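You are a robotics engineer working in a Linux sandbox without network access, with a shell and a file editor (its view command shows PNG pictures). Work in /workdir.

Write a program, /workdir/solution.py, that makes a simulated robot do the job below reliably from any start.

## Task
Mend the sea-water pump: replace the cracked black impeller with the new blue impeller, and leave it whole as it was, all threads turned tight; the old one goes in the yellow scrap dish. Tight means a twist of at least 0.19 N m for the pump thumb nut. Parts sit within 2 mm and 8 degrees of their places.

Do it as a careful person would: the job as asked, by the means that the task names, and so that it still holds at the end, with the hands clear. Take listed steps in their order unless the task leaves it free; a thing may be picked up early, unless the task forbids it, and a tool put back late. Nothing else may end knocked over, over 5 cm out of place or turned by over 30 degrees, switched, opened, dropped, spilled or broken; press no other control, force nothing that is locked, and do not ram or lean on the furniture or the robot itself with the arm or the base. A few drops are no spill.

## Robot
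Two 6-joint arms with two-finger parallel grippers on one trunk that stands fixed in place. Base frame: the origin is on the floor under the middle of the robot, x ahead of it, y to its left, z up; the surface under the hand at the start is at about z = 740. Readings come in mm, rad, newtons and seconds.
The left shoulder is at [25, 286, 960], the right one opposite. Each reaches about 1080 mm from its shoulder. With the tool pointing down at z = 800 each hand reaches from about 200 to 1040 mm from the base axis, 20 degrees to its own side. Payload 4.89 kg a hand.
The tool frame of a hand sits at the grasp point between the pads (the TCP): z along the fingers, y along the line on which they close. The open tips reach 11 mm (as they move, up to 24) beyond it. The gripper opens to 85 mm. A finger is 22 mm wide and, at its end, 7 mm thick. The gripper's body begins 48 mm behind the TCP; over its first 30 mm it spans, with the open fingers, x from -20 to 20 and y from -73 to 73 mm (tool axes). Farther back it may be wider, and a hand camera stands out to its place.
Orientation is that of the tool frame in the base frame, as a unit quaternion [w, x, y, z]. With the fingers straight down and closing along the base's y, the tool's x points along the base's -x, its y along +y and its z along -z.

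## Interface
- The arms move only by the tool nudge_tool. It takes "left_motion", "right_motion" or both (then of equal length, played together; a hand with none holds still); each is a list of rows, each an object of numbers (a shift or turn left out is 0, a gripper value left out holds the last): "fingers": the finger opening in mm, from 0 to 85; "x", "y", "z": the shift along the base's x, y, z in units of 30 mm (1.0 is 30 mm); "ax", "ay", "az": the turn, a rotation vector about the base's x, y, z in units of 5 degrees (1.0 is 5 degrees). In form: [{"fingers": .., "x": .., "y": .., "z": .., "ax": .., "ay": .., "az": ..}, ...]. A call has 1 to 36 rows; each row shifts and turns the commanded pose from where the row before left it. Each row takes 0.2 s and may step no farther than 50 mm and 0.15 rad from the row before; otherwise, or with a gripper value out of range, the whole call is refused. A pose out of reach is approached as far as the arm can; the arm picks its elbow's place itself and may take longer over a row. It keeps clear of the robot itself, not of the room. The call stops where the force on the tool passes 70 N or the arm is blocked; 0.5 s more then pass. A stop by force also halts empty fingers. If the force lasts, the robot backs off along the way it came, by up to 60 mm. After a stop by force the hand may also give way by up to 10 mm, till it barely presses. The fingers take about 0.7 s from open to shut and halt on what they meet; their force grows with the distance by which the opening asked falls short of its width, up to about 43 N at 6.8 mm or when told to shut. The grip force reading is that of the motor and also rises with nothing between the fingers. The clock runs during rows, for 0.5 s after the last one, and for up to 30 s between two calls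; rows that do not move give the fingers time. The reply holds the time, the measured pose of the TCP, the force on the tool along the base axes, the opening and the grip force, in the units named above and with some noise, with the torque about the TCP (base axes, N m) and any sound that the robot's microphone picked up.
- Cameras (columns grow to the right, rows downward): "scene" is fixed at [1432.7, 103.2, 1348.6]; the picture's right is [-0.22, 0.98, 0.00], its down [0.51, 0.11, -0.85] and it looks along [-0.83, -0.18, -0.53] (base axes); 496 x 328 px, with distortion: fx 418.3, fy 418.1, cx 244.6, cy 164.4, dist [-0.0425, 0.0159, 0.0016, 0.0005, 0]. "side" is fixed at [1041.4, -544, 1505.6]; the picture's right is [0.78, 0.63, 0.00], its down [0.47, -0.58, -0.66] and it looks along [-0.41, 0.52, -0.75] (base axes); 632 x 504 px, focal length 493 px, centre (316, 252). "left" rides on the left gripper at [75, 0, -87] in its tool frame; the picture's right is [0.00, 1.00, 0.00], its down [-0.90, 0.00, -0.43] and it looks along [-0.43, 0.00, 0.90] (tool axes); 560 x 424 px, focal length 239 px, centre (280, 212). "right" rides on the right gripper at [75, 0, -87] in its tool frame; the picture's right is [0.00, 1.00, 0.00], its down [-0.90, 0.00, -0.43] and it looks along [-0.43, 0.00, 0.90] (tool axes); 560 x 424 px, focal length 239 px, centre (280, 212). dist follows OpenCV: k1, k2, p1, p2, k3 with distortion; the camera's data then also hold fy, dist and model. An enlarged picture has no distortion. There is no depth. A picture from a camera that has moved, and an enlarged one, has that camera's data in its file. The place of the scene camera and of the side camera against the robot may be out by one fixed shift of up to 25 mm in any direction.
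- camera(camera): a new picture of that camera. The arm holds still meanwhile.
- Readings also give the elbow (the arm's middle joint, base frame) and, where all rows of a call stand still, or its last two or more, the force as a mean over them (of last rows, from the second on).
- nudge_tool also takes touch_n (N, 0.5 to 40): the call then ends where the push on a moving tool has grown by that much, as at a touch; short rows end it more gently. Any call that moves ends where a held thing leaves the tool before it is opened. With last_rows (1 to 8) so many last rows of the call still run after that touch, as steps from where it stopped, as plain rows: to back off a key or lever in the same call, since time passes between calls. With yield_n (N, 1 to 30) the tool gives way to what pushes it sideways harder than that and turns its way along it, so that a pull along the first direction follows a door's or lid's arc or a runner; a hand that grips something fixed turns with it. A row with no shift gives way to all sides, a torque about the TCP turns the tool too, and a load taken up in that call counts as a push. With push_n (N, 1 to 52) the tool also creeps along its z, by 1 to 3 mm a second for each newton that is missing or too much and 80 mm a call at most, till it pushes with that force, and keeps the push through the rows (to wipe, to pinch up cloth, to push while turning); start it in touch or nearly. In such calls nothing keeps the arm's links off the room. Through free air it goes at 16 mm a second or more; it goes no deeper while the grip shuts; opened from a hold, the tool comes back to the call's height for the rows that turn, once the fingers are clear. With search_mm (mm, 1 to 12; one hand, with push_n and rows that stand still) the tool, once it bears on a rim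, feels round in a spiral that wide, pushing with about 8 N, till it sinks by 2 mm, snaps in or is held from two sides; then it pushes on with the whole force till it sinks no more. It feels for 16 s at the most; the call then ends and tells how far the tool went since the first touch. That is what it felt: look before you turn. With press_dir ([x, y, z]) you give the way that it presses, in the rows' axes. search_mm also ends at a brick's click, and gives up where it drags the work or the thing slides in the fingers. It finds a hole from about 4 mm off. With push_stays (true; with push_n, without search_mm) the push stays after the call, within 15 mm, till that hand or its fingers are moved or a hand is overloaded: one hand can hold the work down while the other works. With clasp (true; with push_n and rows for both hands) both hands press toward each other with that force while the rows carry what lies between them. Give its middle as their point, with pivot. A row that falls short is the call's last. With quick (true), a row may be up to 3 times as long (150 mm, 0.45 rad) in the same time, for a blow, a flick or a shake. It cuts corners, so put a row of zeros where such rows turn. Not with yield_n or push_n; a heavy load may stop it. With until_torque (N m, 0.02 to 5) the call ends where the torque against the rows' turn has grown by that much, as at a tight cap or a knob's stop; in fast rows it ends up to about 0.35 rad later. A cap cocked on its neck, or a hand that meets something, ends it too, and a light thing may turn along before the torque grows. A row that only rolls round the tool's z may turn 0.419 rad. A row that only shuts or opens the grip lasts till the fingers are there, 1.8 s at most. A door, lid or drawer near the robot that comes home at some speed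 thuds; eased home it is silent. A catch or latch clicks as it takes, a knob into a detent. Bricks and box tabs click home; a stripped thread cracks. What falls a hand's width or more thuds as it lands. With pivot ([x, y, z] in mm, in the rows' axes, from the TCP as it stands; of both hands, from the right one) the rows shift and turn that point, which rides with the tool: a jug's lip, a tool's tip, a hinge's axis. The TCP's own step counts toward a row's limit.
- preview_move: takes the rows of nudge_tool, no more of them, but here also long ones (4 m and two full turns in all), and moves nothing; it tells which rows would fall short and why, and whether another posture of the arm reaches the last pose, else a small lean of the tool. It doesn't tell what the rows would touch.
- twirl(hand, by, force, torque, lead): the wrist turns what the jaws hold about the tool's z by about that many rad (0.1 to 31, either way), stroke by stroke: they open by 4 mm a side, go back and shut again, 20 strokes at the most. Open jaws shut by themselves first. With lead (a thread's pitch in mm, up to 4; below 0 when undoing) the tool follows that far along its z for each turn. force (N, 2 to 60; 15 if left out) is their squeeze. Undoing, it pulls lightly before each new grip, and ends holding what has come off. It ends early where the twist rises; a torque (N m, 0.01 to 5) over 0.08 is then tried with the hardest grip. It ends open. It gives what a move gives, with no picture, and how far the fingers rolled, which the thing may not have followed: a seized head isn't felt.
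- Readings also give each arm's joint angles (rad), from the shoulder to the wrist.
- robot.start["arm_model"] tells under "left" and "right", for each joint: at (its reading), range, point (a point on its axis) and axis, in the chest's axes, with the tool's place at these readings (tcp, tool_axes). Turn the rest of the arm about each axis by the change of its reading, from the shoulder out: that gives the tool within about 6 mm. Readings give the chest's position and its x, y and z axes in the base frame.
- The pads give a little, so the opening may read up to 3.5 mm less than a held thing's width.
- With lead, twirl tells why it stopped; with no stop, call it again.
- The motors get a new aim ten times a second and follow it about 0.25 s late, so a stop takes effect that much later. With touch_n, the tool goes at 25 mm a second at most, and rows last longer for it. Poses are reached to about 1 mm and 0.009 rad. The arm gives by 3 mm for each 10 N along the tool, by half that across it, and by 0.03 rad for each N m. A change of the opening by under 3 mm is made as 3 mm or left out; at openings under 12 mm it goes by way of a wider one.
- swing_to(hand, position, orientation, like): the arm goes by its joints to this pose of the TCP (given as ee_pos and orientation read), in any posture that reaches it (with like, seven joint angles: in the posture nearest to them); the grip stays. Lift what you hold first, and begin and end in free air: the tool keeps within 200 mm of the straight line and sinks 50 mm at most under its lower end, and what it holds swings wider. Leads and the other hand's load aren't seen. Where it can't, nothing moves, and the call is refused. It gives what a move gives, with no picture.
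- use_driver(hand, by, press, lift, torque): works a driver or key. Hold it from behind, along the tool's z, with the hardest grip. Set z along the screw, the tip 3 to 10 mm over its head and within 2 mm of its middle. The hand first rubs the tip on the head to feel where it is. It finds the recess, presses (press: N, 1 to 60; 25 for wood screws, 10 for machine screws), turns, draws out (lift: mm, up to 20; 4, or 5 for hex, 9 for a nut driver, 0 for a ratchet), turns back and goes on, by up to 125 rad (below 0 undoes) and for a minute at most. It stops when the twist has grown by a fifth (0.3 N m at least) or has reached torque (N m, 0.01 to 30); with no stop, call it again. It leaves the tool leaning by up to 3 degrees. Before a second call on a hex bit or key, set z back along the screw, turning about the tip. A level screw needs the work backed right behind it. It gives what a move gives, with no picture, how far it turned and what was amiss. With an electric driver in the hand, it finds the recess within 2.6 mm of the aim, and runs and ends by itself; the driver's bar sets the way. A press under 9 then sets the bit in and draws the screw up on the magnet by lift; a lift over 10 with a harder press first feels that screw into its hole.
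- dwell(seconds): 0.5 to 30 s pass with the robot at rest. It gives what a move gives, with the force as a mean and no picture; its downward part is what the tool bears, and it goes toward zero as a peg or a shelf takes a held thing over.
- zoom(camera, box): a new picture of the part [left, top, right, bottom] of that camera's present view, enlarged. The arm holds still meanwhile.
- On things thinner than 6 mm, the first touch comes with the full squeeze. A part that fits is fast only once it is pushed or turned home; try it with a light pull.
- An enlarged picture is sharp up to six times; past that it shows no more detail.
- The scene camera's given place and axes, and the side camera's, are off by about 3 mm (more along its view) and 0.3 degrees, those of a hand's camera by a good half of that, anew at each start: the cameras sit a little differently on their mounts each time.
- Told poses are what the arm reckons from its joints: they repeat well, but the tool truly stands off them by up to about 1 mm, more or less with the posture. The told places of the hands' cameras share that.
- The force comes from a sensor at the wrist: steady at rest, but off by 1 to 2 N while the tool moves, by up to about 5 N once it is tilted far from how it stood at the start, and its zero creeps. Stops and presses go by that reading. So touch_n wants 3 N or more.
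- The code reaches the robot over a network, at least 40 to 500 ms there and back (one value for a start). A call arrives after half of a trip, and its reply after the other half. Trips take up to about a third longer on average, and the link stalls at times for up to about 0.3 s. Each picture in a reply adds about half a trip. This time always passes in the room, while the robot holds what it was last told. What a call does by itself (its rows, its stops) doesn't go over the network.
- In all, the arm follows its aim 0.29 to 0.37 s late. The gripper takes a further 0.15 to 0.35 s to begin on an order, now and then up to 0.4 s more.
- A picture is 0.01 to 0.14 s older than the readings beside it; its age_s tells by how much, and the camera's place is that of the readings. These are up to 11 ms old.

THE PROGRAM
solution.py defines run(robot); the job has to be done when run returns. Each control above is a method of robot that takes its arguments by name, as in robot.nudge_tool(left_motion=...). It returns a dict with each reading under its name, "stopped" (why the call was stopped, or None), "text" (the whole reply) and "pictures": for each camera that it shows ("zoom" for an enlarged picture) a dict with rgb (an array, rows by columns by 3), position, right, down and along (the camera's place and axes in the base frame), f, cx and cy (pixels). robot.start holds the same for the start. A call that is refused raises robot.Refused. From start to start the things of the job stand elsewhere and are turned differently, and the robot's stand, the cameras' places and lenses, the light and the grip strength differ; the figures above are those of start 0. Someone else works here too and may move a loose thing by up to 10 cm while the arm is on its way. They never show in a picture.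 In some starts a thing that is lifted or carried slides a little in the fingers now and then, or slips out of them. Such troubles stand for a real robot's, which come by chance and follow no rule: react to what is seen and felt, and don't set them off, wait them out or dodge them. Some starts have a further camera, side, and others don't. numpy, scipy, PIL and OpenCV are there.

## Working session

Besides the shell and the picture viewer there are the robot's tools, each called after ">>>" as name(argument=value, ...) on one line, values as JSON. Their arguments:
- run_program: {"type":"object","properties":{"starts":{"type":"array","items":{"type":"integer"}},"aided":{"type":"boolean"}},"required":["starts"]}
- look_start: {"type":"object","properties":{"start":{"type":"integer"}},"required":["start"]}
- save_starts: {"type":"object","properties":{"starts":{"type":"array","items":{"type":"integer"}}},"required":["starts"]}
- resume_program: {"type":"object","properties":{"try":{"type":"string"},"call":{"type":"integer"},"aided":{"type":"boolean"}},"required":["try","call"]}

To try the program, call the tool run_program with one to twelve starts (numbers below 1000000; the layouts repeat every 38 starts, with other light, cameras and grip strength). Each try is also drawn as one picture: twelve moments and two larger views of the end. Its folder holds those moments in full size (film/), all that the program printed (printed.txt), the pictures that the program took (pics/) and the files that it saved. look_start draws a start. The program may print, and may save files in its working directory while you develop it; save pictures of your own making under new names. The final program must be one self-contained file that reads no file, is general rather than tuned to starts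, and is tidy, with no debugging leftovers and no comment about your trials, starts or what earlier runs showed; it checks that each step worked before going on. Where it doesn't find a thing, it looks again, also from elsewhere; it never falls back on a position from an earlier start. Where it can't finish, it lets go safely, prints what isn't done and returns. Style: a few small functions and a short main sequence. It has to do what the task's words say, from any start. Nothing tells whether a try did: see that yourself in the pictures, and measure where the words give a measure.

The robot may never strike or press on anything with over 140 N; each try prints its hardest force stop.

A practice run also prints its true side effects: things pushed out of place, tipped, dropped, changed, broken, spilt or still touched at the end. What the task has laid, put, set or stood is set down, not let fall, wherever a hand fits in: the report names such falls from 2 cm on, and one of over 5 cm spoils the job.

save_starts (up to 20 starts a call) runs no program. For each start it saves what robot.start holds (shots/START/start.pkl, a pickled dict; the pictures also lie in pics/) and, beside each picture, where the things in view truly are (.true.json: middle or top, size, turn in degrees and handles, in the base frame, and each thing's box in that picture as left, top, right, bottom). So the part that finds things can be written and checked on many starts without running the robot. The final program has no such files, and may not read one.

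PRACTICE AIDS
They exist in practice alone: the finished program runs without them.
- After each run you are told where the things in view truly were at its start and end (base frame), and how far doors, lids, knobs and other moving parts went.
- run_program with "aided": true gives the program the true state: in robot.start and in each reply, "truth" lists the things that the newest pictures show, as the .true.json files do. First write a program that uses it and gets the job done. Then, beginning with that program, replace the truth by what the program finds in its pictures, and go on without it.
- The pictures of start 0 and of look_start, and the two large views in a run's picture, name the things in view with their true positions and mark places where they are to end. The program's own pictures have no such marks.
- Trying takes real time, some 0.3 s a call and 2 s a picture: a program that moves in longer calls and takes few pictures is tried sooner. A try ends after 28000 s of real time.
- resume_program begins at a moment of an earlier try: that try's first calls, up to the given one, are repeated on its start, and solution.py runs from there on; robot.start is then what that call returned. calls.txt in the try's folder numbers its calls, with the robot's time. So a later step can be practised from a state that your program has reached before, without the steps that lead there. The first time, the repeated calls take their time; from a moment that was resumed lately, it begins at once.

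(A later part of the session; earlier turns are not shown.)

```bash
cd /workdir && ls runs/018_start0 runs/018_start0/pics | head -80; cut -c1-190 runs/018_start0/log.txt | grep -v '^ *[0-9]* *[0-9.]* *\. ' | head -230
```

```text
runs/018_start0:
calls.txt
film
film.png
log.txt
pics
printed.txt
solution.py
state_104.pkl
state_110.pkl
state_120.pkl
state_126.pkl
state_137.pkl
state_143.pkl
state_161.pkl
state_169.pkl
state_17.pkl
state_171.pkl
state_181.pkl
state_208.pkl
state_214.pkl
state_227.pkl
state_44.pkl
state_50.pkl
state_74.pkl
state_80.pkl

runs/018_start0/pics:
000_left.json
000_left.png
000_right.json
000_right.png
000_scene.json
000_scene.png
000_side.json
000_side.png
006_right.json
006_right.png
011_zoom.json
011_zoom.png
013_zoom.json
013_zoom.png
016_zoom.json
016_zoom.png
018_zoom.json
018_zoom.png
020_zoom.json
020_zoom.png
024_right.json
024_right.png
029_zoom.json
029_zoom.png
030_zoom.json
030_zoom.png
070_zoom.json
070_zoom.png
071_zoom.json
071_zoom.png
109_zoom.json
109_zoom.png
110_zoom.json
110_zoom.png
145_zoom.json
145_zoom.png
146_zoom.json
146_zoom.png
163_zoom.json
163_zoom.png
164_zoom.json
164_zoom.png
180_right.json
180_right.png
182_right.json
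182_right.png
185_zoom.json
185_zoom.png
190_zoom.json
190_zoom.png
191_zoom.json
191_zoom.png
   0    0.0    TRUE new blue impeller (637, 30, 760, 3, 0)
   0    0.0    TRUE pump chamber (795, -104, 808, 180, 0)
   0    0.0    TRUE pump cover (795, -104, 830, 180, 0)
   0    0.0    TRUE pump thumb nut (795, -134, 833, 180, 0)
   0    0.0    TRUE pump thumb nut (829, -76, 833, 180, 0)
   0    0.0    TRUE pump thumb nut (761, -76, 833, 180, 0)
   0    0.0    TRUE pump leaflet (833, -377, 873, 179, 0)
   0    0.0    TRUE yellow scrap dish (495, -90, 761, 180, 0)
   0    0.0    TRUE pump pedestal (795, -95, 793, 180, 0)
   0    0.0 > set_up
   3    6.9     TRUE pump kit board (795, -70, 744, 180, 0)
   5    8.8  match pump r 261 (<795.7 -95.1 749.0 y0.0> 0.62) 0.6s
   6   10.9  > find_pump
   9   14.5   match pump r 25 (<794.4 -94.6 749.0 y0.1> 0.69) 0.4s
   9   14.5  < find_pump None pump <794.4 -94.6 749.0 y0.1>
   9   14.5  > calibrate
  11   17.4   match thumb nut r 12 (<762.1 -75.7 827.3 y12.9> 0.78) 0.0s
  11   17.4   match thumb nut r 12 (<795.9 -134.2 827.1 y13.1> 0.85) 0.0s
  11   17.4   match thumb nut r 12 (<829.6 -75.7 827.5 y13.0> 0.77) 0.0s
  13   20.9   match thumb nut r 12 (<761.3 -73.7 827.2 y12.8> 0.67) 0.0s
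  13   20.9   match thumb nut r 12 (<795.1 -132.2 827.6 y12.9> 0.81) 0.0s
  13   20.9   match thumb nut r 12 (<828.9 -73.7 827.3 y12.9> 0.69) 0.0s
  15   23.7   match thumb nut r 12 (<760.3 -75.0 827.7 y12.9> 0.86) 0.0s
  15   23.7   match thumb nut r 12 (<794.0 -133.4 828.0 y12.9> 0.82) 0.0s
  15   23.7   match thumb nut r 12 (<827.6 -75.0 828.1 y12.9> 0.90) 0.0s
  15   23.7   > find_pump
  17   25.4    match pump r 25 (<795.2 -94.7 749.0 y0.4> 0.41) 0.3s
  17   25.4   < find_pump None pump <795.2 -94.7 749.0 y0.4>
  17   25.4  < calibrate None pump <795.3 -94.2 749.0 y0.0> mount [0.3  0.54 1.85 0.08 0.02 0.  ] off <0.1 0.5 0.0 y-0.3>
  17   25.4  > pull_within_reach
  17   25.4  < pull_within_reach None 
  17   25.4 < set_up None 
  17   25.4 > open_pump
  17   25.4  > plan_spots (thumb nut0 thumb nut1 thumb nut2 cover chamber)
  20   29.4  < plan_spots None chamber<627.3 -61.2 749.0 y0.0> cover<552.3 31.8 749.0 y0.0> thumb nut0<687.3 7.8 749.0 y0.0> thumb nut1<738.3 13.8 749.0 y0.0> thumb nut2<696.3 55.8 749.0 y0.
  20   29.4  > bring thumb nut0 lay_aside
  20   29.4   > pick_up thumb nut0
  21   30.9    > lift_off_seat thumb nut0
  21   30.9     > find_pump
  24   34.0      match pump r 25 (<795.5 -94.8 749.0 y0.0> 0.45) 0.3s
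  24   34.0     < find_pump None pump <795.6 -94.3 749.0 y-0.3>
  25   34.0     match thumb nut r 6 (<761.0 -74.9 826.6 y13.5> 0.83) 0.1s
  25   34.0    < lift_off_seat 0.58 
  25   34.0    > unscrew thumb nut0 0.58
  29   46.1        TRUE pump thumb nut (761, -76, 834, 139, 0)
  31   55.4        TRUE pump thumb nut (761, -76, 835, 99, 0)
  33   64.6        TRUE pump thumb nut (761, -76, 836, 60, 0)
  35   74.0        TRUE pump thumb nut (761, -76, 837, 19, 0)
  36   78.9        TRUE pump thumb nut (795, -134, 833, 180, 0)
  36   78.9        TRUE pump thumb nut (829, -76, 833, 180, 0)
  37   83.6        TRUE pump thumb nut (761, -76, 838, -20, 0)
  39   92.9        TRUE pump thumb nut (761, -76, 839, -60, 0)
  41  102.3        TRUE pump thumb nut (762, -75, 842, -101, 0)
  42  104.0        TRUE pump thumb nut (762, -75, 847, -101, 0)
  42  104.0    < unscrew True 
  43  105.5       TRUE pump thumb nut (762, -75, 861, -101, 0)
  44  106.7       TRUE pump thumb nut (795, -134, 833, 180, 0)
  44  106.7       TRUE pump thumb nut (829, -76, 833, 180, 0)
  44  106.7       TRUE pump thumb nut (762, -75, 870, -101, 0)
  44  106.7   < pick_up True 
  44  106.7   > lay_aside thumb nut0
  44  106.7    > set_down thumb nut0 <687.3 7.8 749.0 y0.0>
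  45  108.7        TRUE pump thumb nut (687, 7, 870, -101, 0)
  46  110.1        TRUE pump thumb nut (688, 8, 788, -101, 0)
  47  112.0        TRUE pump thumb nut (687, 8, 765, -101, 0)
  47  112.0     > lower thumb nut0 <687.3 7.8 740.0 y-0.5>
  48  114.3         TRUE pump thumb nut (687, 8, 757, -101, 0)
  48  114.3     < lower 6.70 
  49  115.6        TRUE pump thumb nut (795, -134, 833, 180, 0)
  49  115.6        TRUE pump thumb nut (829, -76, 833, 180, 0)
  50  117.1    < set_down True 
  50  117.1   < lay_aside True 
  50  117.1  < bring None 
  50  117.1  > bring thumb nut1 lay_aside
  50  117.1   > pick_up thumb nut1
  51  118.9    > lift_off_seat thumb nut1
  51  118.9     > find_pump
  54  123.5      match pump r 25 (<795.6 -93.7 749.0 y-0.0> 0.60) 0.2s
  54  123.5     < find_pump None pump <795.7 -93.2 749.0 y-0.4>
  55  123.5     match thumb nut r 6 (<795.1 -133.2 826.4 y12.9> 0.93) 0.1s
  55  123.5    < lift_off_seat 0.43 
  55  123.5    > unscrew thumb nut1 0.43
  59  135.3        TRUE pump thumb nut (795, -134, 834, 140, 0)
  61  145.3        TRUE pump thumb nut (795, -134, 835, 100, 0)
  63  154.5        TRUE pump thumb nut (795, -134, 836, 61, 0)
  65  164.1        TRUE pump thumb nut (795, -134, 837, 21, 0)
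  65  164.1        TRUE pump thumb nut (687, 8, 756, -102, 0)
  67  173.7        TRUE pump thumb nut (795, -134, 838, -20, 0)
  67  173.7        TRUE pump thumb nut (829, -76, 833, -180, 0)
  69  183.3        TRUE pump thumb nut (795, -134, 839, -60, 0)
  71  192.9        TRUE pump thumb nut (795, -134, 841, -101, 0)
  72  194.6        TRUE pump thumb nut (795, -134, 846, -101, 0)
  72  194.6    < unscrew True 
  73  196.2       TRUE pump thumb nut (795, -134, 860, -101, 0)
  73  196.2       TRUE pump thumb nut (687, 8, 756, -102, 0)
  74  197.2       TRUE pump thumb nut (795, -134, 869, -101, 0)
  74  197.2       TRUE pump thumb nut (829, -75, 833, -180, 0)
  74  197.2   < pick_up True 
  74  197.2   > lay_aside thumb nut1
  74  197.2    > set_down thumb nut1 <738.3 13.8 749.0 y0.0>
  75  199.3        TRUE pump thumb nut (738, 12, 870, -101, 0)
  76  200.8        TRUE pump thumb nut (738, 12, 788, -101, 0)
  77  202.6        TRUE pump thumb nut (738, 12, 764, -101, 0)
  77  202.6     > lower thumb nut1 <738.3 13.8 740.0 y-0.7>
  78  204.9         TRUE pump thumb nut (739, 12, 757, -101, 0)
  78  204.9         TRUE pump thumb nut (687, 8, 756, -102, 0)
  78  204.9     < lower 7.70 
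  80  207.8    < set_down True 
  80  207.8   < lay_aside True 
  80  207.8  < bring None 
  80  207.8  > bring thumb nut2 lay_aside
  80  207.8   > pick_up thumb nut2
  81  209.5    > lift_off_seat thumb nut2
  81  209.5     > find_pump
  84  214.7      match pump r 25 (<795.9 -93.4 749.0 y-180.0> 0.47) 0.3s
  84  214.7     < find_pump None pump <796.0 -92.9 749.0 y-0.3>
  85  214.7     match thumb nut r 6 (<829.0 -74.4 826.3 y13.1> 0.93) 0.1s
  85  214.7    < lift_off_seat 0.27 
  85  214.7    > unscrew thumb nut2 0.27
  89  227.5        TRUE pump thumb nut (829, -75, 834, 140, 0)
  91  237.3        TRUE pump thumb nut (829, -75, 835, 99, 0)
  93  246.7        TRUE pump thumb nut (829, -75, 836, 60, 0)
  95  256.1        TRUE pump thumb nut (829, -75, 837, 19, 0)
  97  265.3        TRUE pump thumb nut (829, -75, 838, -21, 0)
  98  270.6        TRUE pump thumb nut (739, 12, 756, -101, 0)
  98  270.6        TRUE pump thumb nut (688, 8, 756, -102, 0)
  99  275.3        TRUE pump thumb nut (829, -75, 839, -61, 0)
 101  285.1        TRUE pump thumb nut (830, -75, 842, -101, 0)
 102  286.8        TRUE pump thumb nut (830, -75, 847, -101, 0)
 102  286.8    < unscrew True 
 103  288.3       TRUE pump thumb nut (829, -75, 861, -101, 0)
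 104  289.3       TRUE pump thumb nut (830, -75, 871, -101, 0)
 104  289.3   < pick_up True 
 104  289.3   > lay_aside thumb nut2
 104  289.3    > set_down thumb nut2 <696.3 55.8 749.0 y0.0>
 105  291.6        TRUE pump thumb nut (739, 12, 756, -101, 0)
 105  291.6        TRUE pump thumb nut (696, 55, 870, -101, 0)
 105  291.6        TRUE pump thumb nut (688, 8, 756, -102, 0)
 106  293.1        TRUE pump thumb nut (695, 55, 789, -101, 0)
 107  295.0        TRUE pump thumb nut (695, 54, 765, -101, 0)
 107  295.0     > lower thumb nut2 <696.3 55.8 740.0 y-0.2>
 108  297.3         TRUE pump thumb nut (695, 54, 757, -101, 0)
 108  297.3     < lower 7.00 
 110  300.2    < set_down True 
 110  300.2   < lay_aside True 
 110  300.2  < bring None 
 110  300.2  > bring cover lay_aside
 110  300.2   > pick_up cover
 111  302.1    > lift_off_seat cover
 111  302.1     > find_pump
 114  307.5      match pump r 25 (<796.0 -93.4 749.0 y180.0> 0.49) 0.3s
 114  307.5     < find_pump None pump <796.1 -92.9 749.0 y-0.4>
 115  307.5     match cover r 6 (<795.7 -94.0 821.1 y0.0> 0.64) 0.4s
 115  307.5    < lift_off_seat 0.07 
 115  307.5    > grasp cover <796.1 -92.9 821.1 y-0.4>
 118  316.0    < grasp True held <-0.4 0.0 -32.6 y-0.1 t0.3>
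 119  317.6       TRUE pump cover (795, -103, 849, -180, 0)
 120  318.7       TRUE pump cover (795, -103, 866, -180, 0)
 120  318.7   < pick_up True 
 120  318.7   > lay_aside cover
 120  318.7    > set_down cover <552.3 31.8 749.0 y0.0>
 121  321.6        TRUE pump cover (552, 23, 867, 180, 0)
 122  323.1        TRUE pump cover (552, 23, 788, -180, 0)
 123  325.0        TRUE pump cover (552, 23, 764, 180, 0)
 123  325.0     > lower cover <552.3 31.8 740.0 y-0.5>
 124  326.8         TRUE pump cover (552, 23, 759, 180, 0)
 124  326.8     < lower 9.47 
 126  329.8    < set_down True 
 126  329.8   < lay_aside True 
 126  329.8  < bring None 
 126  329.8  > bring chamber lay_aside
 126  329.8   > pick_up chamber
 127  331.6    > lift_off_seat chamber
 127  331.6     > find_pump
 130  335.2         TRUE cracked black impeller (796, -95, 806, 180, 0)
 130  335.2      match pump r 25 (<796.0 -93.6 749.0 y-180.0> 0.72) 0.3s
 130  335.2     < find_pump None pump <796.1 -93.0 749.0 y-0.3>
 131  335.2     match chamber r 6 (<795.7 -94.0 795.4 y0.1> 0.74) 0.4s
 131  335.2    < lift_off_seat 0.44 
 131  335.2    > grasp chamber <796.1 -93.0 795.4 y-0.3>
 135  343.1    < grasp True held <-0.5 9.4 -24.7 y-0.1 t0.5>
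 136  346.0       TRUE pump chamber (795, -104, 852, -180, 0)
 137  347.2       TRUE pump chamber (796, -104, 877, -180, 0)
 137  347.2   < pick_up True 
 137  347.2   > lay_aside chamber
 137  347.2    > set_down chamber <627.3 -61.2 749.0 y0.0>
 138  349.3        TRUE pump chamber (627, -71, 878, -180, 0)
 139  350.8        TRUE pump chamber (627, -72, 791, -180, 0)
 140  352.7        TRUE pump chamber (627, -72, 767, -180, 0)
 140  352.7     > lower chamber <627.3 -61.2 740.0 y-0.4>
 141  354.5         TRUE pump chamber (628, -71, 762, -180, 0)
 141  354.5     < lower 9.10 
 143  357.4    < set_down True 
 143  357.4   < lay_aside True 
 143  357.4  < bring None 
 143  357.4 < open_pump None 
 143  357.4 > scrap_old_impeller
 143  357.4  > find scrap dish None (749.00 740.00)
 146  360.5   match scrap dish r 261 (None 0.00) 0.4s
 148  363.2   match scrap dish r 261 (<495.7 -89.8 749.0 y-0.2> 0.84) 0.3s
 151  366.9   match scrap dish r 20 (<495.0 -89.9 749.0 y0.0> 0.48) 0.3s
 151  366.9  < find <495.0 -89.9 749.0 y0.0> 
 151  366.9  > bring old impeller scrap
 151  366.9   > pick_up old impeller
 152  368.8    > lift_off_seat old impeller
 152  368.8     > find_pump
 155  372.3      match pump r 25 (<796.0 -93.5 749.0 y180.0> 0.63) 0.4s
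 155  372.3     < find_pump None pump <796.1 -93.0 749.0 y-0.4>
 156  372.3     match old impeller r 6 (<795.5 -93.9 795.1 y-0.0> 0.82) 0.4s
 156  372.3    < lift_off_seat 0.11 
 156  372.3    > grasp old impeller <796.1 -93.0 795.1 y-0.4>
 159  379.9    < grasp True held <0.3 0.0 -28.8 y-90.2 t0.3>
 160  382.0       TRUE cracked black impeller (796, -95, 831, -180, 0)
 161  383.2       TRUE cracked black impeller (796, -95, 872, -180, 0)
 161  383.2   < pick_up True 
 161  383.2   > scrap old impeller
 161  383.2    > find_dish
 162  386.7        TRUE cracked black impeller (539, -91, 873, 90, 0)
 163  386.7     match scrap dish r 20 (<495.8 -89.7 749.0 y-0.0> 0.70) 0.2s
 163  386.7    < find_dish <495.8 -89.7 749.0 y-0.0> 
 163  386.7    > set_down old impeller <495.8 -89.7 753.0 y0.0>
 164  388.6        TRUE cracked black impeller (495, -91, 873, 90, 0)
 165  390.1        TRUE cracked black impeller (494, -91, 795, 90, 0)
 166  392.0        TRUE cracked black impeller (494, -91, 770, 90, 0)
 166  392.0     > lower old impeller <495.8 -89.7 744.0 y-90.2>
 167  393.9         TRUE cracked black impeller (494, -91, 764, 90, 0)
 167  393.9     < lower 8.71 
 169  396.9    < set_down True 
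 171  397.9    match old impeller r 30 (<494.4 -90.4 752.8 y30.4> 0.72) 0.2s
 171  397.9   < scrap True 
```

View /workdir/runs/018_start0/film.png

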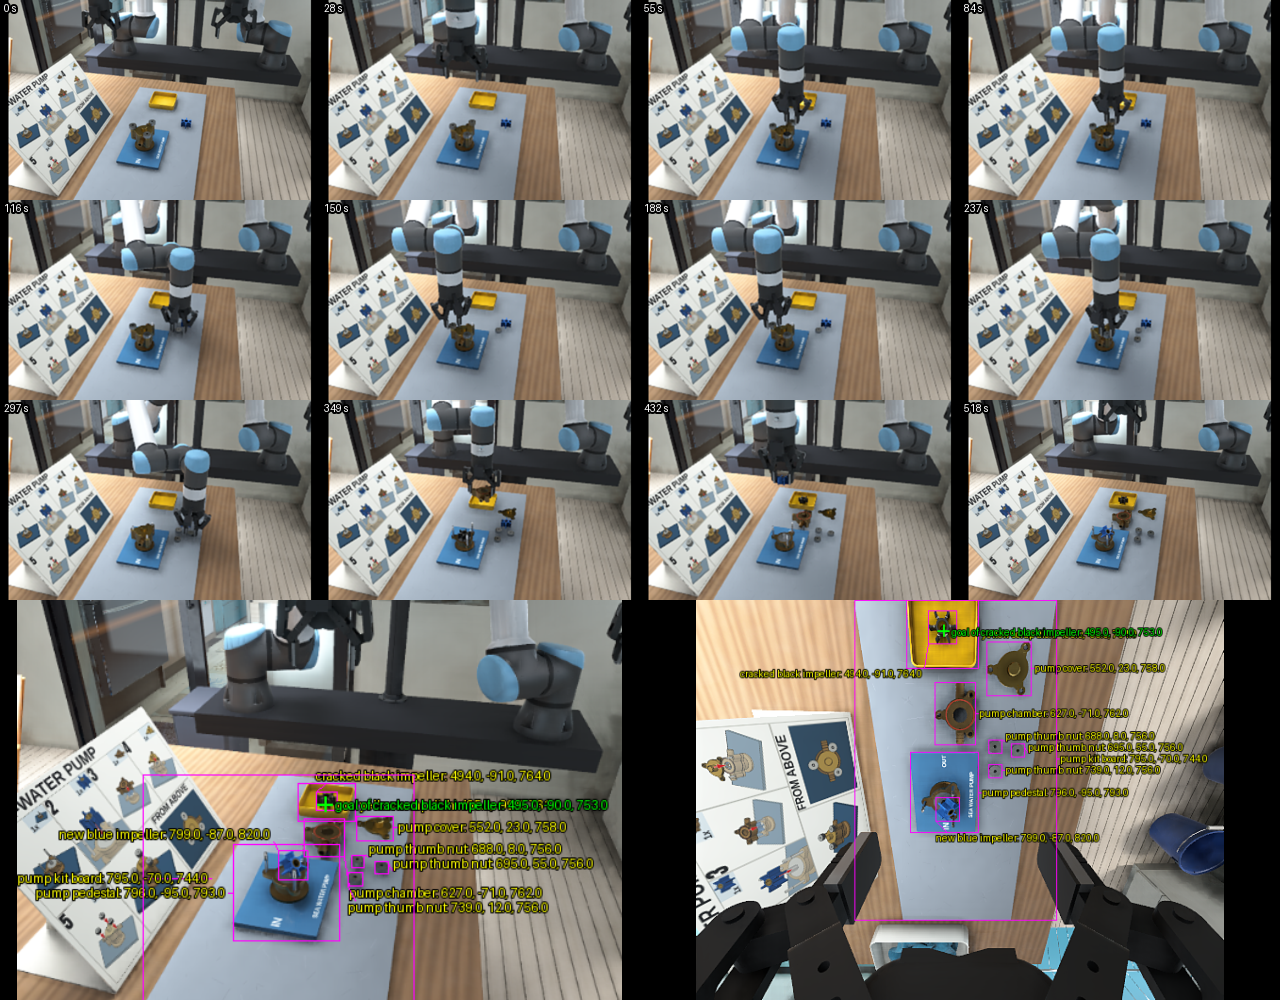

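```bash
cd /workdir && awk '$1>=171' runs/018_start0/log.txt | cut -c1-200 | head -120
```

```text
 171  397.9    match old impeller r 30 (<494.4 -90.4 752.8 y30.4> 0.72) 0.2s
 171  397.9   < scrap True 
 171  397.9  < bring None 
 171  397.9 < scrap_old_impeller None 
 171  397.9 > fit_new_impeller
 171  397.9  > bring new impeller install
 171  397.9   > pick_up new impeller
 171  397.9    > find new impeller None (749.00 761.00 740.00)
 172  400.4     . r 5   [494.0, -90.7, 1029.9] y-0.1 F[-0.1, 0.0, -0.1] T0.0 w52.1 g0.1  
 173  402.1     . r 4 [85]  [666.3, -62.5, 1029.8] y-0.1 F[0.2, 0.2, 0.7] T-0.01 w84.8 g0.1  
 174  402.1     match new impeller r 261 (<637.9 30.3 749.0 y2.7> 0.50) 0.5s
 175  404.5     . r 3 [85]  [638.2, 31.0, 1030.0] y-0.1 F[0.4, -0.1, 0.3] T0.0 w84.8 g0.1  
 176  406.4     . r 5 [85]  [638.3, 30.7, 826.0] y-0.1 F[-0.1, -0.3, 0.5] T0.01 w84.8 g0.1  
 177  406.4     match new impeller r 20 (<637.5 31.0 749.0 y2.9> 0.93) 0.7s
 177  406.4    < find <637.5 31.0 749.0 y2.9> 
 177  406.4    > grasp new impeller <637.5 31.0 749.0 y2.9>
 178  409.2     . r 4 [52]  [638.3, 31.0, 805.0] y-27.2 F[0.0, -0.5, 0.6] T0.01 w52.1 g0.2  
 179  411.3     . r 6  {'touch_n': 6} [638.1, 30.9, 776.6] y-27.1 F[-0.1, 0.0, 0.9] T0.01 w52.1 g0.0  
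 180  412.8     . r 1 [39]  [638.1, 31.1, 777.1] y-27.2 F[-0.4, 0.4, 1.8] T0.02 w39.7 g1.7  
 180  412.8    < grasp True held <-0.3 0.0 -28.1 y-89.9 t0.3>
 181  414.7    . r 5   [637.7, 30.8, 889.8] y-27.1 F[0.1, 0.0, 0.1] T0.0 w39.7 g1.6  
 181  414.7       TRUE new blue impeller (637, 31, 872, 3, 0)
 181  414.7   < pick_up True 
 181  414.7   > install new impeller
 182  417.3    . r 9   [796.3, -93.1, 890.0] y-0.5 F[-0.3, -0.4, 0.5] T0.01 w39.7 g1.4  
 182  417.3       TRUE new blue impeller (796, -94, 873, 29, 0)
 182  417.3    > find_pump
 183  418.4     . r 1   [796.2, -92.8, 890.1] y-0.5 F[0.1, -0.1, 0.3] T0.01 w39.7 g1.3  
 184  418.4     match pump r 25 (<796.2 -93.4 749.0 y180.0> 0.48) 0.3s
 184  418.4    < find_pump None pump <796.2 -92.8 749.0 y-0.4>
 184  418.4    > check_hold new impeller
 185  418.4     fit <795.8 -92.9 862.0 y-90.4 t0.2> (<796.8 -92.5 860.8 y-90.6 t0.8> 0.72) [ 1.01  0.41 -1.17  0.08 -0.68 -0.24]
 185  418.4    < check_hold True held <0.7 0.4 -29.3 y-90.2 t1.0>
 186  422.1    . r 7   [795.8, -91.9, 855.4] y-90.3 F[-0.2, 0.0, 0.3] T0.02 w39.7 g1.3  
 186  422.1       TRUE new blue impeller (796, -92, 838, -60, 0)
 187  423.2    . r 1   [795.7, -91.6, 849.0] y-90.3 F[-0.2, 0.2, 0.5] T0.01 w39.7 g1.6  
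 187  423.2       TRUE new blue impeller (796, -92, 832, -60, 0)
 187  423.2    > lower new impeller <796.2 -92.8 795.0 y179.6>
 188  425.1     . r 13  {'touch_n': 4} [795.7, -91.8, 843.5] y-90.3 F[0.2, -0.1, 0.5] T0.0 w39.7 g1.3 STOP the force on the tool changed by a 
 188  425.1        TRUE new blue impeller (796, -90, 827, -61, 14)
 188  425.1    < lower 19.23 
 189  426.9    . r 4   [796.1, -91.4, 889.6] y-90.4 F[0.0, -0.1, -0.3] T0.01 w39.7 g1.5  
 189  426.9       TRUE new blue impeller (797, -90, 874, -61, 14)
 190  428.7    . r 5   [796.4, -92.8, 890.1] y-0.2 F[0.1, 0.1, -0.5] T-0.01 w39.7 g1.5  
 190  428.7       TRUE new blue impeller (794, -94, 874, 29, 14)
 190  428.7    > find_pump
 191  429.8     . r 1   [796.3, -92.7, 890.1] y-0.3 F[0.4, -0.2, -0.3] T0.0 w39.7 g1.4  
 192  429.8     match pump r 25 (<794.2 -94.3 749.0 y0.2> 0.29) 0.3s
 193  432.2     . r 4   [796.2, -92.9, 1029.7] y-0.3 F[0.2, 0.3, -0.5] T0.0 w39.7 g2.0  
 193  432.2        TRUE new blue impeller (794, -94, 1014, 29, 14)
 194  433.7     . r 3   [665.9, -63.0, 1029.4] y0.2 F[-0.2, -0.4, 0.2] T0.0 w39.7 g1.6  
 194  433.7        TRUE new blue impeller (664, -63, 1014, 30, 14)
 195  433.7     match pump r 261 (<796.8 -93.8 749.0 y-179.7> 0.59) 0.4s
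 196  436.0     . r 3   [796.3, -94.5, 1030.2] y0.2 F[0.2, -0.3, 0.6] T0.01 w39.7 g1.5  
 196  436.0        TRUE new blue impeller (794, -95, 1014, 30, 14)
 197  437.7     . r 4   [797.0, -94.0, 890.3] y0.2 F[-0.1, -0.2, 0.5] T0.0 w39.7 g1.2  
 197  437.7        TRUE new blue impeller (795, -95, 874, 30, 14)
 198  437.7     match pump r 25 (<796.4 -94.2 749.0 y0.1> 0.42) 0.2s
 198  437.7    < find_pump None pump <796.5 -93.7 749.0 y-0.3>
 198  437.7    > check_hold new impeller
 199  437.7     fit <797.8 -93.6 861.0 y-89.9 t1.1> (<797.8 -93.8 861.4 y-90.8 t2.3> 0.19) [ 0.06 -0.25  0.36 -1.58 -0.62 -0.92]
 199  437.7    < check_hold False held <0.7 0.4 -29.3 y-90.2 t1.0>
 199  437.7    > lay_aside new impeller
 199  437.7     > plan_spots (new impeller)
 200  440.5      . r 4   [796.7, -94.2, 1029.6] y0.2 F[0.4, -0.2, -0.4] T0.0 w39.7 g0.6  
 200  440.5         TRUE new blue impeller (795, -95, 1014, 30, 14)
 201  441.9      . r 3   [666.5, -63.6, 1030.0] y0.2 F[0.7, 0.4, 0.2] T0.01 w39.7 g1.4  
 201  441.9         TRUE new blue impeller (665, -64, 1014, 30, 14)
 202  441.9     < plan_spots None chamber<627.3 -61.2 749.0 y0.0> cover<552.3 31.8 749.0 y0.0> thumb nut0<687.3 7.8 749.0 y0.0> thumb nut1<738.3 13.8 749.0 y0.0> thumb nut2<696.3 55.8 749.0 y0.0> new 
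 202  441.9     > set_down new impeller <628.5 14.3 749.0 y-0.3>
 203  443.8      . r 3   [627.9, 14.2, 1030.3] y0.2 F[-0.2, -0.5, 0.1] T0.01 w39.7 g1.2  
 203  443.8         TRUE new blue impeller (626, 14, 1014, 30, 14)
 204  446.3      . r 8   [628.0, 14.2, 808.4] y0.2 F[-0.5, -0.1, 0.6] T0.01 w39.7 g1.3  
 204  446.3         TRUE new blue impeller (626, 14, 792, 30, 14)
 205  448.2      . r 5  {'touch_n': 4} [628.2, 14.4, 784.5] y0.2 F[-0.3, -0.4, 0.3] T0.02 w39.7 g1.1  
 205  448.2         TRUE new blue impeller (626, 14, 768, 30, 14)
 205  448.2      > lower new impeller <628.5 14.3 749.0 y-90.2>
 206  449.6       . r 3  {'touch_n': 4} [628.6, 14.1, 778.3] y0.2 F[0.2, -0.1, 1.0] T0.01 w39.7 g1.0  
 206  449.6          TRUE new blue impeller (627, 14, 762, 29, 7)
 206  449.6      < lower 0.03 
 207  451.1      . r 1 [52]  [628.6, 14.1, 778.4] y0.2 F[0.3, 0.0, 0.3] T0.02 w52.5 g0.1  
 207  451.1         TRUE new blue impeller (628, 14, 760, 29, 0)
 208  452.6      . r 3   [627.9, 13.9, 814.0] y0.2 F[0.2, 0.0, 0.4] T0.01 w52.5 g0.1  
 208  452.6     < set_down True 
 208  452.6    < lay_aside True 
 208  452.6   < install False 
 208  452.6   > pick_up new impeller
 208  452.6    > find new impeller <628.5 14.3 749.0 y-90.2> (749.00 761.00 740.00)
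 209  454.4     . r 1 [85]  [628.9, 14.4, 826.5] y0.2 F[-0.1, -0.6, -0.1] T0.0 w85.3 g0.1  
 210  454.4     match new impeller r 20 (<628.4 14.2 749.0 y29.5> 0.96) 0.5s
 210  454.4    < find <628.4 14.2 749.0 y-90.5> 
 210  454.4    > grasp new impeller <628.4 14.2 749.0 y-90.5>
 211  456.9     . r 1 [52]  [628.2, 14.1, 805.6] y-0.3 F[-0.3, 0.0, 0.5] T0.02 w52.5 g0.0  
 212  459.0     . r 6  {'touch_n': 6} [628.6, 14.2, 777.0] y-0.3 F[0.2, 0.0, 0.3] T0.02 w52.5 g0.1  
 213  461.5     . r 1 [39]  [628.5, 14.3, 776.9] y-0.3 F[0.6, 0.3, 0.8] T0.01 w39.7 g5.2  
 213  461.5    < grasp True held <-0.2 0.0 -27.9 y-90.2 t0.2>
 214  463.3    . r 5   [628.3, 13.9, 890.3] y-0.3 F[-0.1, -0.6, -0.4] T0.0 w38.4 g1.5  
 214  463.3       TRUE new blue impeller (628, 13, 873, 29, 0)
 214  463.3   < pick_up True 
 214  463.3   > install new impeller
 215  465.8    . r 8   [796.4, -93.9, 890.4] y-0.3 F[-0.1, -0.3, 0.5] T0.01 w38.4 g2.1  
 215  465.8       TRUE new blue impeller (796, -95, 873, 29, 0)
 215  465.8    > find_pump
 216  466.9     . r 1   [796.3, -93.9, 890.3] y-0.3 F[0.0, -0.1, 0.5] T0.01 w38.4 g1.8  
 217  466.9     match pump r 25 (<796.1 -93.7 749.0 y180.0> 0.47) 0.4s
 217  466.9    < find_pump None pump <796.2 -93.2 749.0 y-0.3>
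 217  466.9    > check_hold new impeller
 218  466.9     fit <796.1 -93.9 862.4 y-90.5 t0.1> (<796.7 -93.8 861.2 y-90.5 t0.5> 0.71) [ 0.59  0.05 -1.18 -0.1  -0.59  0.03]
 218  466.9    < check_hold True held <0.3 0.1 -29.1 y-90.1 t0.4>
 219  470.4    . r 7   [796.1, -92.6, 855.1] y-90.0 F[-0.1, -0.2, 0.7] T0.01 w38.4 g1.9  
 219  470.4       TRUE new blue impeller (797, -93, 838, -60, 0)
 220  471.5    . r 1   [796.4, -92.7, 849.1] y-90.2 F[-0.1, -0.4, 0.3] T0.02 w38.4 g2.3  
 220  471.5       TRUE new blue impeller (797, -93, 832, -60, 0)
 220  471.5    > lower new impeller <796.2 -93.2 795.0 y179.7>
 221  473.6     . r 13  {'touch_n': 4} [795.8, -92.6, 841.9] y-90.2 F[-0.5, 0.1, 0.1] T0.01 w38.4 g2.2 STOP the force on the tool changed by a 
 221  473.6        TRUE new blue impeller (796, -92, 826, -61, 9)
 221  473.6    < lower 17.82 
 221  473.6    > lower new impeller <796.2 -93.2 795.0 y179.7> 15
 222  476.2     . r 9  {'touch_n': 15} [795.4, -92.3, 826.2] y-90.1 F[-4.6, -0.2, 4.9] T0.02 w38.4 g3.6  
 222  476.2        TRUE new blue impeller (796, -91, 825, -61, 13)
```

```bash
cd /workdir && sed -n '/> fit_new_impeller/,$p' runs/018_start1/log.txt | cut -c1-180 | head -130
```

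```text
 225  446.6 > fit_new_impeller
 225  446.6  > bring new impeller install
 225  446.6   > pick_up new impeller
 225  446.6    > find new impeller None (749.00 761.00 740.00)
 226  448.9     . l 5   [495.4, 60.1, 1030.3] y-0.1 F[0.6, 1.1, 0.4] T-0.03 w51.9 g0.2  
 227  450.6     . l 4 [85]  [665.5, 85.9, 1030.1] y-0.1 F[-0.4, 0.3, 0.3] T-0.01 w85.0 g0.0  
 228  450.6     match new impeller r 261 (<608.7 175.0 749.0 y44.6> 0.72) 0.5s
 229  452.7     . l 3 [85]  [608.8, 174.6, 1030.0] y0.5 F[1.1, 1.1, 0.2] T-0.02 w85.0 g0.1  
 230  454.5     . l 5 [85]  [608.4, 175.0, 826.4] y0.3 F[0.4, 0.6, -0.1] T-0.01 w85.0 g0.0  
 231  454.5     match new impeller r 20 (<608.4 174.4 749.0 y44.5> 0.95) 0.5s
 231  454.5    < find <608.4 174.4 749.0 y44.5> 
 231  454.5    > grasp new impeller <608.4 174.4 749.0 y44.5>
 232  456.4     . l 2 [52]  [608.6, 174.2, 805.4] y14.9 F[0.5, 0.7, 0.2] T-0.02 w51.9 g0.0  
 233  458.5     . l 6  {'touch_n': 6} [609.0, 174.3, 777.3] y14.8 F[-0.3, 0.5, 0.7] T-0.01 w51.9 g0.1  
 234  459.9     . l 1 [39]  [609.0, 174.3, 777.7] y14.8 F[0.1, 1.0, 1.8] T-0.01 w39.8 g1.7  
 234  459.9    < grasp True held <-0.5 0.0 -28.7 y-90.3 t0.2>
 235  461.7    . l 5   [608.3, 174.4, 890.1] y14.8 F[0.7, 0.6, -0.2] T-0.03 w39.8 g1.4  
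 235  461.7       TRUE new blue impeller (607, 173, 872, -135, 0)
 235  461.7   < pick_up True 
 235  461.7   > install new impeller
 236  464.4    . l 9   [795.3, 55.4, 889.7] y0.5 F[0.2, 0.9, -0.1] T-0.02 w39.8 g1.0  
 236  464.4       TRUE new blue impeller (795, 55, 872, -150, 0)
 236  464.4    > find_pump
 237  465.4     . l 1   [795.3, 55.6, 889.7] y0.5 F[0.1, 0.7, -0.2] T-0.02 w39.8 g1.3  
 238  465.4     match pump r 25 (<795.8 56.5 749.0 y-179.9> 0.45) 0.2s
 238  465.4    < find_pump None pump <795.4 56.9 749.0 y0.1>
 238  465.4    > check_hold new impeller
 239  465.4     fit <794.8 55.5 861.0 y-89.9 t0.2> (<795.8 55.4 859.6 y-89.7 t0.9> 0.78) [ 1.03 -0.11 -1.36  0.17 -0.73  0.2 ]
 239  465.4    < check_hold True held <0.5 -0.1 -30.1 y-90.1 t0.9>
 240  468.4    . l 7   [795.6, 55.9, 855.7] y90.3 F[0.7, 0.3, -0.3] T-0.01 w39.8 g2.1  
 240  468.4       TRUE new blue impeller (795, 54, 838, -60, 0)
 241  469.4    . l 1   [795.6, 55.9, 850.0] y90.3 F[0.5, 0.6, -0.1] T-0.01 w39.8 g1.3  
 241  469.4       TRUE new blue impeller (795, 55, 832, -60, 0)
 241  469.4    > lower new impeller <795.4 56.9 795.0 y0.1>
 242  471.5     . l 13  {'touch_n': 4} [795.8, 56.0, 841.9] y90.3 F[-0.3, 0.2, -0.2] T-0.02 w39.8 g1.3 STOP the force on the tool changed by a 
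 242  471.5        TRUE new blue impeller (795, 55, 825, -60, 1)
 242  471.5    < lower 16.84 
 242  471.5    > lower new impeller <795.4 56.9 795.0 y0.1> 15
 243  474.1     . l 9  {'touch_n': 15} [795.0, 55.9, 824.8] y90.3 F[0.6, 0.7, -0.3] T-0.01 w44.1 g17.1  
 243  474.1        TRUE new blue impeller (794, 55, 812, -60, 1)
 243  474.1    < lower -0.26 
 244  475.6    . l 1 [52]  [794.9, 55.8, 824.8] y90.3 F[0.5, 1.2, -0.3] T-0.01 w52.3 g0.1  
 244  475.6       TRUE new blue impeller (794, 55, 806, -60, 0)
 245  477.4    . l 5   [794.8, 55.9, 889.9] y90.3 F[0.3, 1.0, 0.0] T-0.03 w52.3 g0.1  
 245  477.4    > lift_off_seat new impeller
 245  477.4     > find_pump
 246  479.3      . l 5   [795.5, 56.3, 889.9] y0.1 F[1.1, 0.5, -0.3] T-0.02 w52.3 g0.1  
 247  479.3      match pump r 25 (<796.0 56.4 749.0 y-179.9> 0.42) 0.2s
 247  479.3     < find_pump None pump <795.7 56.8 749.0 y0.0>
 248  479.3     match new impeller r 6 (<794.9 55.7 795.7 y0.3> 0.92) 0.2s
 248  479.3    < lift_off_seat 0.69 
 248  479.3   < install True 
 248  479.3  < bring None 
 248  479.3 < fit_new_impeller None 
 248  479.3 > close_pump
 248  479.3  > bring chamber install
 248  479.3   > pick_up chamber
 248  479.3    > find chamber <627.8 79.6 749.0 y0.3> (749.00 761.00 740.00)
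 249  481.8     . l 4 [85]  [626.5, 79.7, 889.8] y0.2 F[0.3, 0.9, 0.1] T-0.01 w85.0 g0.0  
 250  483.1     . l 2 [85]  [627.0, 79.3, 830.3] y0.1 F[0.3, 0.6, 0.4] T-0.02 w85.0 g0.0  
 251  483.1     match chamber r 20 (<628.2 79.2 749.0 y0.1> 0.83) 0.6s
 251  483.1    < find <628.2 79.2 749.0 y0.1> 
 251  483.1    > grasp chamber <628.2 79.2 749.0 y0.1>
 252  485.1     . l 2   [626.8, 79.4, 889.6] y0.1 F[0.2, 0.5, 0.3] T-0.04 w85.0 g0.1  
 253  486.2     . l 1 [85]  [627.8, 69.8, 889.7] y0.1 F[0.1, 1.1, -0.2] T-0.02 w85.0 g0.0  
 254  487.4     . l 2 [85]  [627.6, 68.8, 802.1] y0.1 F[-0.3, 0.5, 0.5] T-0.02 w85.0 g0.1  
 255  489.4     . l 6  {'touch_n': 6} [627.8, 68.9, 773.6] y0.1 F[0.3, 0.1, 0.8] T-0.01 w85.0 g0.1  
 256  491.1     . l 1 [60]  [627.7, 69.3, 773.6] y0.1 F[0.0, 0.0, 1.1] T-0.04 w75.7 g41.9  
 256  491.1    < grasp True held <0.5 9.4 -24.6 y0.0 t0.1>
 257  492.9    . l 5   [627.0, 69.7, 889.5] y0.1 F[0.7, 1.1, -5.0] T-0.04 w75.7 g42.2  
 257  492.9       TRUE pump chamber (627, 69, 878, 180, 0)
 257  492.9   < pick_up True 
 257  492.9   > install chamber
 258  495.1    . l 7   [794.5, 56.4, 889.0] y0.1 F[-0.7, 1.3, -4.6] T-0.02 w75.7 g41.9  
 258  495.1       TRUE pump chamber (794, 55, 877, 180, 0)
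 258  495.1    > find_pump
 259  496.2     . l 1   [794.6, 56.5, 889.4] y0.1 F[-0.6, 1.2, -4.8] T-0.02 w75.7 g42.0  
 260  496.2     match pump r 25 (<795.6 59.2 749.0 y0.3> 0.33) 0.3s
 261  498.4     . l 4   [794.8, 56.8, 1029.1] y0.1 F[-0.3, 1.3, -4.5] T-0.04 w75.7 g42.2  
 261  498.4        TRUE pump chamber (795, 55, 1017, 180, 0)
 262  499.8     . l 3   [665.3, 86.4, 1029.9] y0.2 F[0.9, 0.4, -4.7] T-0.01 w75.7 g41.4  
 262  499.8        TRUE pump chamber (665, 86, 1018, 180, 0)
 263  499.8     match pump r 261 (<629.8 -173.0 749.0 y89.0> 0.40) 0.5s
 264  502.4     . l 4   [504.6, 56.2, 1029.5] y0.1 F[0.4, 0.0, -4.7] T-0.02 w75.7 g41.8  
 264  502.4        TRUE pump chamber (504, 55, 1018, 180, 0)
 265  502.4     match pump r 261 (<639.6 -197.8 749.0 y5.1> 0.42) 0.5s
 266  504.7     . l 4   [665.4, 126.4, 1029.8] y0.1 F[0.3, 0.5, -5.0] T-0.03 w75.7 g41.6  
 266  504.7        TRUE pump chamber (665, 126, 1018, 180, 0)
 267  506.2     . l 3   [665.1, 126.3, 920.1] y0.1 F[0.7, 1.1, -3.6] T-0.02 w75.7 g41.9  
 267  506.2        TRUE pump chamber (665, 125, 908, 180, 0)
 268  506.2     match pump r 151 (None 0.00) 0.5s
 269  508.1     . l 2   [664.7, 56.4, 919.8] y0.1 F[0.1, 1.2, -4.8] T-0.03 w75.7 g41.7  
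 269  508.1        TRUE pump chamber (664, 55, 908, 180, 0)
 270  508.1     match pump r 151 (None 0.00) 0.5s
 271  510.3     . l 3   [755.2, 146.4, 919.7] y0.1 F[-0.4, 0.0, -4.6] T-0.02 w75.7 g41.9  
 271  510.3        TRUE pump chamber (755, 145, 908, 180, 0)
 272  510.3     match pump r 151 (<795.0 57.1 749.0 y0.1> 0.47) 0.5s
 273  512.9     . l 5   [534.6, 126.8, 919.1] y0.2 F[-0.1, 0.6, -4.7] T-0.02 w75.7 g41.5  
 273  512.9        TRUE pump chamber (534, 126, 908, 180, 0)
 274  512.9     match pump r 151 (None 0.00) 0.5s
 275  514.8     . l 2   [535.2, 56.4, 919.0] y0.1 F[-0.3, 1.2, -3.9] T-0.01 w75.7 g41.1  
 275  514.8        TRUE pump chamber (535, 56, 907, 180, 0)
 276  514.8     match pump r 151 (None 0.00) 0.5s
 277  516.6     . l 1   [535.4, 55.8, 959.8] y0.1 F[-0.5, -0.1, -4.3] T-0.03 w75.7 g41.6  
 277  516.6        TRUE pump chamber (535, 55, 948, 180, 0)
 278  518.6     . l 6   [775.3, 56.4, 960.0] y0.1 F[-0.4, 0.8, -4.7] T-0.03 w75.7 g41.4  
 278  518.6        TRUE pump chamber (775, 55, 948, 180, 0)
 279  518.6     match pump r 191 (<795.8 56.6 749.0 y-179.8> 0.54) 0.7s
 280  520.6     . l 1   [794.7, 56.2, 959.3] y0.1 F[0.0, 1.8, -4.5] T-0.02 w75.7 g42.0  
 280  520.6        TRUE pump chamber (794, 55, 948, 180, 0)
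 281  521.8     . l 2   [795.6, 55.9, 889.5] y0.1 F[0.3, 0.1, -4.5] T-0.01 w75.7 g42.2  
 281  521.8        TRUE pump chamber (795, 55, 878, 180, 0)
 282  521.8     match pump r 25 (<795.7 59.4 749.0 y0.2> 0.25) 0.4s
 283  524.4     . l 6   [794.5, 56.0, 1129.3] y0.2 F[-0.1, 0.5, -4.5] T-0.02 w75.7 g42.0  
 283  524.4        TRUE pump chamber (794, 55, 1117, 180, 1)
 284  526.0     . l 3   [665.4, 86.3, 1129.9] y0.2 F[0.2, 0.4, -4.9] T-0.03 w75.7 g42.3  
 284  526.0        TRUE pump chamber (665, 85, 1118, 180, 0)
 285  526.0     match pump r 361 (<652.2 -197.7 749.0 y5.1> 0.50) 0.3s
 285  526.0 Stopped: the pump is not to be found. Not done: close the pump, tighten the nuts, clear the hands.
```

```bash
cd /workdir && ls runs/018_start0/pics | grep png | tr '\n' ' '; echo; ls runs/018_start1/pics | grep png | tr '\n' ' '; cat vt.py; cat g4.py | head -60
```

```text
000_left.png 000_right.png 000_scene.png 000_side.png 006_right.png 011_zoom.png 013_zoom.png 016_zoom.png 018_zoom.png 020_zoom.png 024_right.png 029_zoom.png 030_zoom.png 070_zoom.png 071_zoom.png 109_zoom.png 110_zoom.png 145_zoom.png 146_zoom.png 163_zoom.png 164_zoom.png 180_right.png 182_right.png 185_zoom.png 190_zoom.png 191_zoom.png 198_zoom.png 207_zoom.png 210_right.png 213_zoom.png 221_zoom.png 222_zoom.png 229_zoom.png 233_right.png 236_zoom.png 237_zoom.png 240_right.png 248_zoom.png 256_zoom.png 257_zoom.png 266_zoom.png 267_zoom.png 270_zoom.png 271_zoom.png 273_zoom.png 276_right.png 278_right.png 281_right.png 283_right.png 285_right.png 287_right.png 290_right.png 293_right.png 296_right.png 
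000_left.png 000_right.png 000_scene.png 000_side.png 006_right.png 014_zoom.png 016_zoom.png 020_left.png 023_zoom.png 027_left.png 031_left.png 033_left.png 035_left.png 038_left.png 040_left.png 044_left.png 047_zoom.png 051_left.png 055_zoom.png 057_zoom.png 060_zoom.png 062_zoom.png 064_zoom.png 068_left.png 072_zoom.png 075_left.png 080_zoom.png 084_left.png 087_zoom.png 088_zoom.png 127_zoom.png 130_left.png 133_zoom.png 134_zoom.png 170_zoom.png 171_zoom.png 207_zoom.png 208_zoom.png 224_zoom.png 225_zoom.png 241_left.png 244_zoom.png 248_zoom.png 249_zoom.png 257_zoom.png 265_zoom.png 269_left.png 272_zoom.png 279_zoom.png 280_zoom.png 289_zoom.png 290_zoom.png 293_zoom.png 302_zoom.png 305_left.png 308_left.png 311_left.png 313_left.png 315_left.png 317_left.png 319_left.png 322_left.png 325_zoom.png 328_left.png import sys,json,glob,time,numpy as np
from PIL import Image
exec(open('/workdir/src/1_parts.py').read()+open('/workdir/src/2_vision.py').read())
np.set_printoptions(precision=2,suppress=True,linewidth=200)
def load(f):
    p=json.load(open(f[:-4]+'.json')); p={k:(np.array(v) if isinstance(v,list) else v) for k,v in p.items()}
    p['rgb']=np.array(Image.open(f).convert('RGB')); return p
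def m0():
    d=np.load('/workdir/d0.npy'); return moved(np.r_[d[:3],np.degrees(d[3:])])
def desc(at): return f"{at[:3,3]} yaw {yaw_of(at):.2f} rot {Rotation.from_matrix(at[:3,:3]@pose(yaw=-yaw_of(at))[:3,:3]).as_rotvec(degrees=True)[:2]}"
def overlay(view,part,at,size=620,pad=1.15):
    px=view.project(place(at,part.outline[:,:3])); c=(px.max(0)+px.min(0))/2; h=(px.max(0)-px.min(0)).max()/2*pad; k=size/(2*h)
    M=np.array([[k,0,size/2-k*c[0]],[0,k,size/2-k*c[1]]]); im=cv2.warpAffine(view.rgb,M,(size,size),flags=cv2.INTER_CUBIC).clip(0,255).astype(np.uint8)
    per=view.f/np.linalg.norm(at[:3,3]-view.camera[:3,3]); reach=max(.4*per,1.4)
    _,e,w=edges_near(view,part,at,reach); ok=w*(np.linalg.norm(e-px,axis=1)<.6*reach)
    for q,o in zip(px@M[:,:2].T+M[:,2],ok): cv2.circle(im,(int(round(q[0]*16)),int(round(q[1]*16))),18,(0,255,0) if o>.5 else (255,0,255),-1,cv2.LINE_AA,4)
    return im
def sheet(ims,cols,out='/workdir/v/a.png'):
    ims=list(ims)
    while len(ims)%cols: ims.append(np.zeros_like(ims[0]))
    Image.fromarray(np.vstack([np.hstack(ims[i:i+cols]) for i in range(0,len(ims),cols)])).save(out)
def V(run,n,mount=None): return View(load(glob.glob(f'/workdir/runs/{run}/pics/{n:03d}_*.png')[0]),m0() if mount is None else mount)
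from vt import *
def tune(kind,feats,pics,face):
    def build(P):
        es=[]
        for (nm,x,span,cop),(r,z) in zip(feats,P):
            base=arc(r0[nm],0,0,span); a=base[:,3:]
            e=np.c_[x+r*a[:,0],r*a[:,1],np.full(len(a),z),a]
            es.append(around(cop,e,first=30))
        return es
    r0={f[0]:p[0] for f,p in zip(feats,kind)}
    P=np.array(kind,float); P0=P.copy()
    part=Part('x',np.vstack(build(P)),face,120,50)
    views=[V(r,n) for r,n,z,c in pics]
    ats=[match(v,part,z,c,10,UPRIGHT)[0] for v,(r,n,z,c) in zip(views,pics)]
    for it,rc in enumerate((.7,.6,.5,.4,.4,.35,.35,.35)):
        part.outline=np.vstack(build(P)); E=[]
        for v,at in zip(views,ats):
            per=v.f/np.linalg.norm(at[:3,3]-v.camera[:3,3]); reach=max(rc*per,1.4); E.append((reach,*edges_near(v,part,at,reach)))
        def res(x):
            Q=x[:P.size].reshape(P.shape); o=np.vstack(build(Q))[:,:3]; out=[(Q-P0).ravel()/np.tile([1,.7],len(P)),[(Q[0,1]-P0[0,1])*50]]
            for k,(v,at,(reach,nn,e,w)) in enumerate(zip(views,ats,E)):
                s=x[P.size+6*k:][:6]; out+=[((v.project(place(at@moved(s),o))-e)*nn).sum(1)*w/(.3*reach),s/[3,3,3,.1,.1,3]]
            return np.concatenate(out)
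        x=least_squares(res,np.r_[P.ravel(),np.zeros(6*len(ats))],loss='cauchy',max_nfev=10).x
        P=x[:P.size].reshape(P.shape); ats=[at@moved(x[P.size+6*k:][:6]) for k,at in enumerate(ats)]
    part.outline=np.vstack(build(P)); ids=np.concatenate([[i]*len(e) for i,e in enumerate(build(P))]); S=[]
    for v,at,pc in zip(views,ats,pics):
        per=v.f/np.linalg.norm(at[:3,3]-v.camera[:3,3]); reach=max(.35*per,1.4); nn,e,w=edges_near(v,part,at,reach)
        ok=w*(np.linalg.norm(e-v.project(place(at,part.outline[:,:3])),axis=1)<.6*reach); S.append([ok[ids==i].mean() for i in range(len(P))]); print(pc[:2],desc(at))
    for f,p,s in zip(feats,P,np.array(S).T): print(f[0],p,s)
    return [overlay(v,part,at) for v,at in zip(views,ats)]
F=(0,360)
ims=tune([(4.8,5),(9.5,19),(10.7,17.8),(7.9,4.5),(3.5,3.7),(28,4.5)],[('sink',39,F,3),('knobtop',0,F,1),('knob',0,F,1),('ear',39,(-100,100),3),('hole',39,F,3),('disc',0,(20,100),3)],
  [('007_start0',127,849,(795,-95)),('007_start0',135,749,(625,-100)),('012_start0',249,846,(796,-94)),('007_start0',121,821,(795,-95)),('012_start0',260,821,(795,-95)),('007_start0',124,821,(795,-95))],5)[:3]
ims+=tune([(13.3,26),(24.6,26),(26.5,26),(7.9,25.7),(4.8,26),(3.5,24.7),(28,25.5)],[('win',0,F,1),('rin',0,F,1),('rout',0,F,1),('ear',39,(-100,100),3),('sink',39,F,3),('hole',39,F,3),('body',0,(20,100),3)],
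  [('008_start0',158,844,(795,-95)),('008_start0',165,749,(765,35)),('012_start0',227,844,(796,-94)),('007_start0',139,795,(795,-95)),('007_start0',141,795,(795,-95)),('007_start0',144,795,(795,-95)),('012_start0',241,795,(795,-95))],26)[:3]
sheet(ims,3)
```

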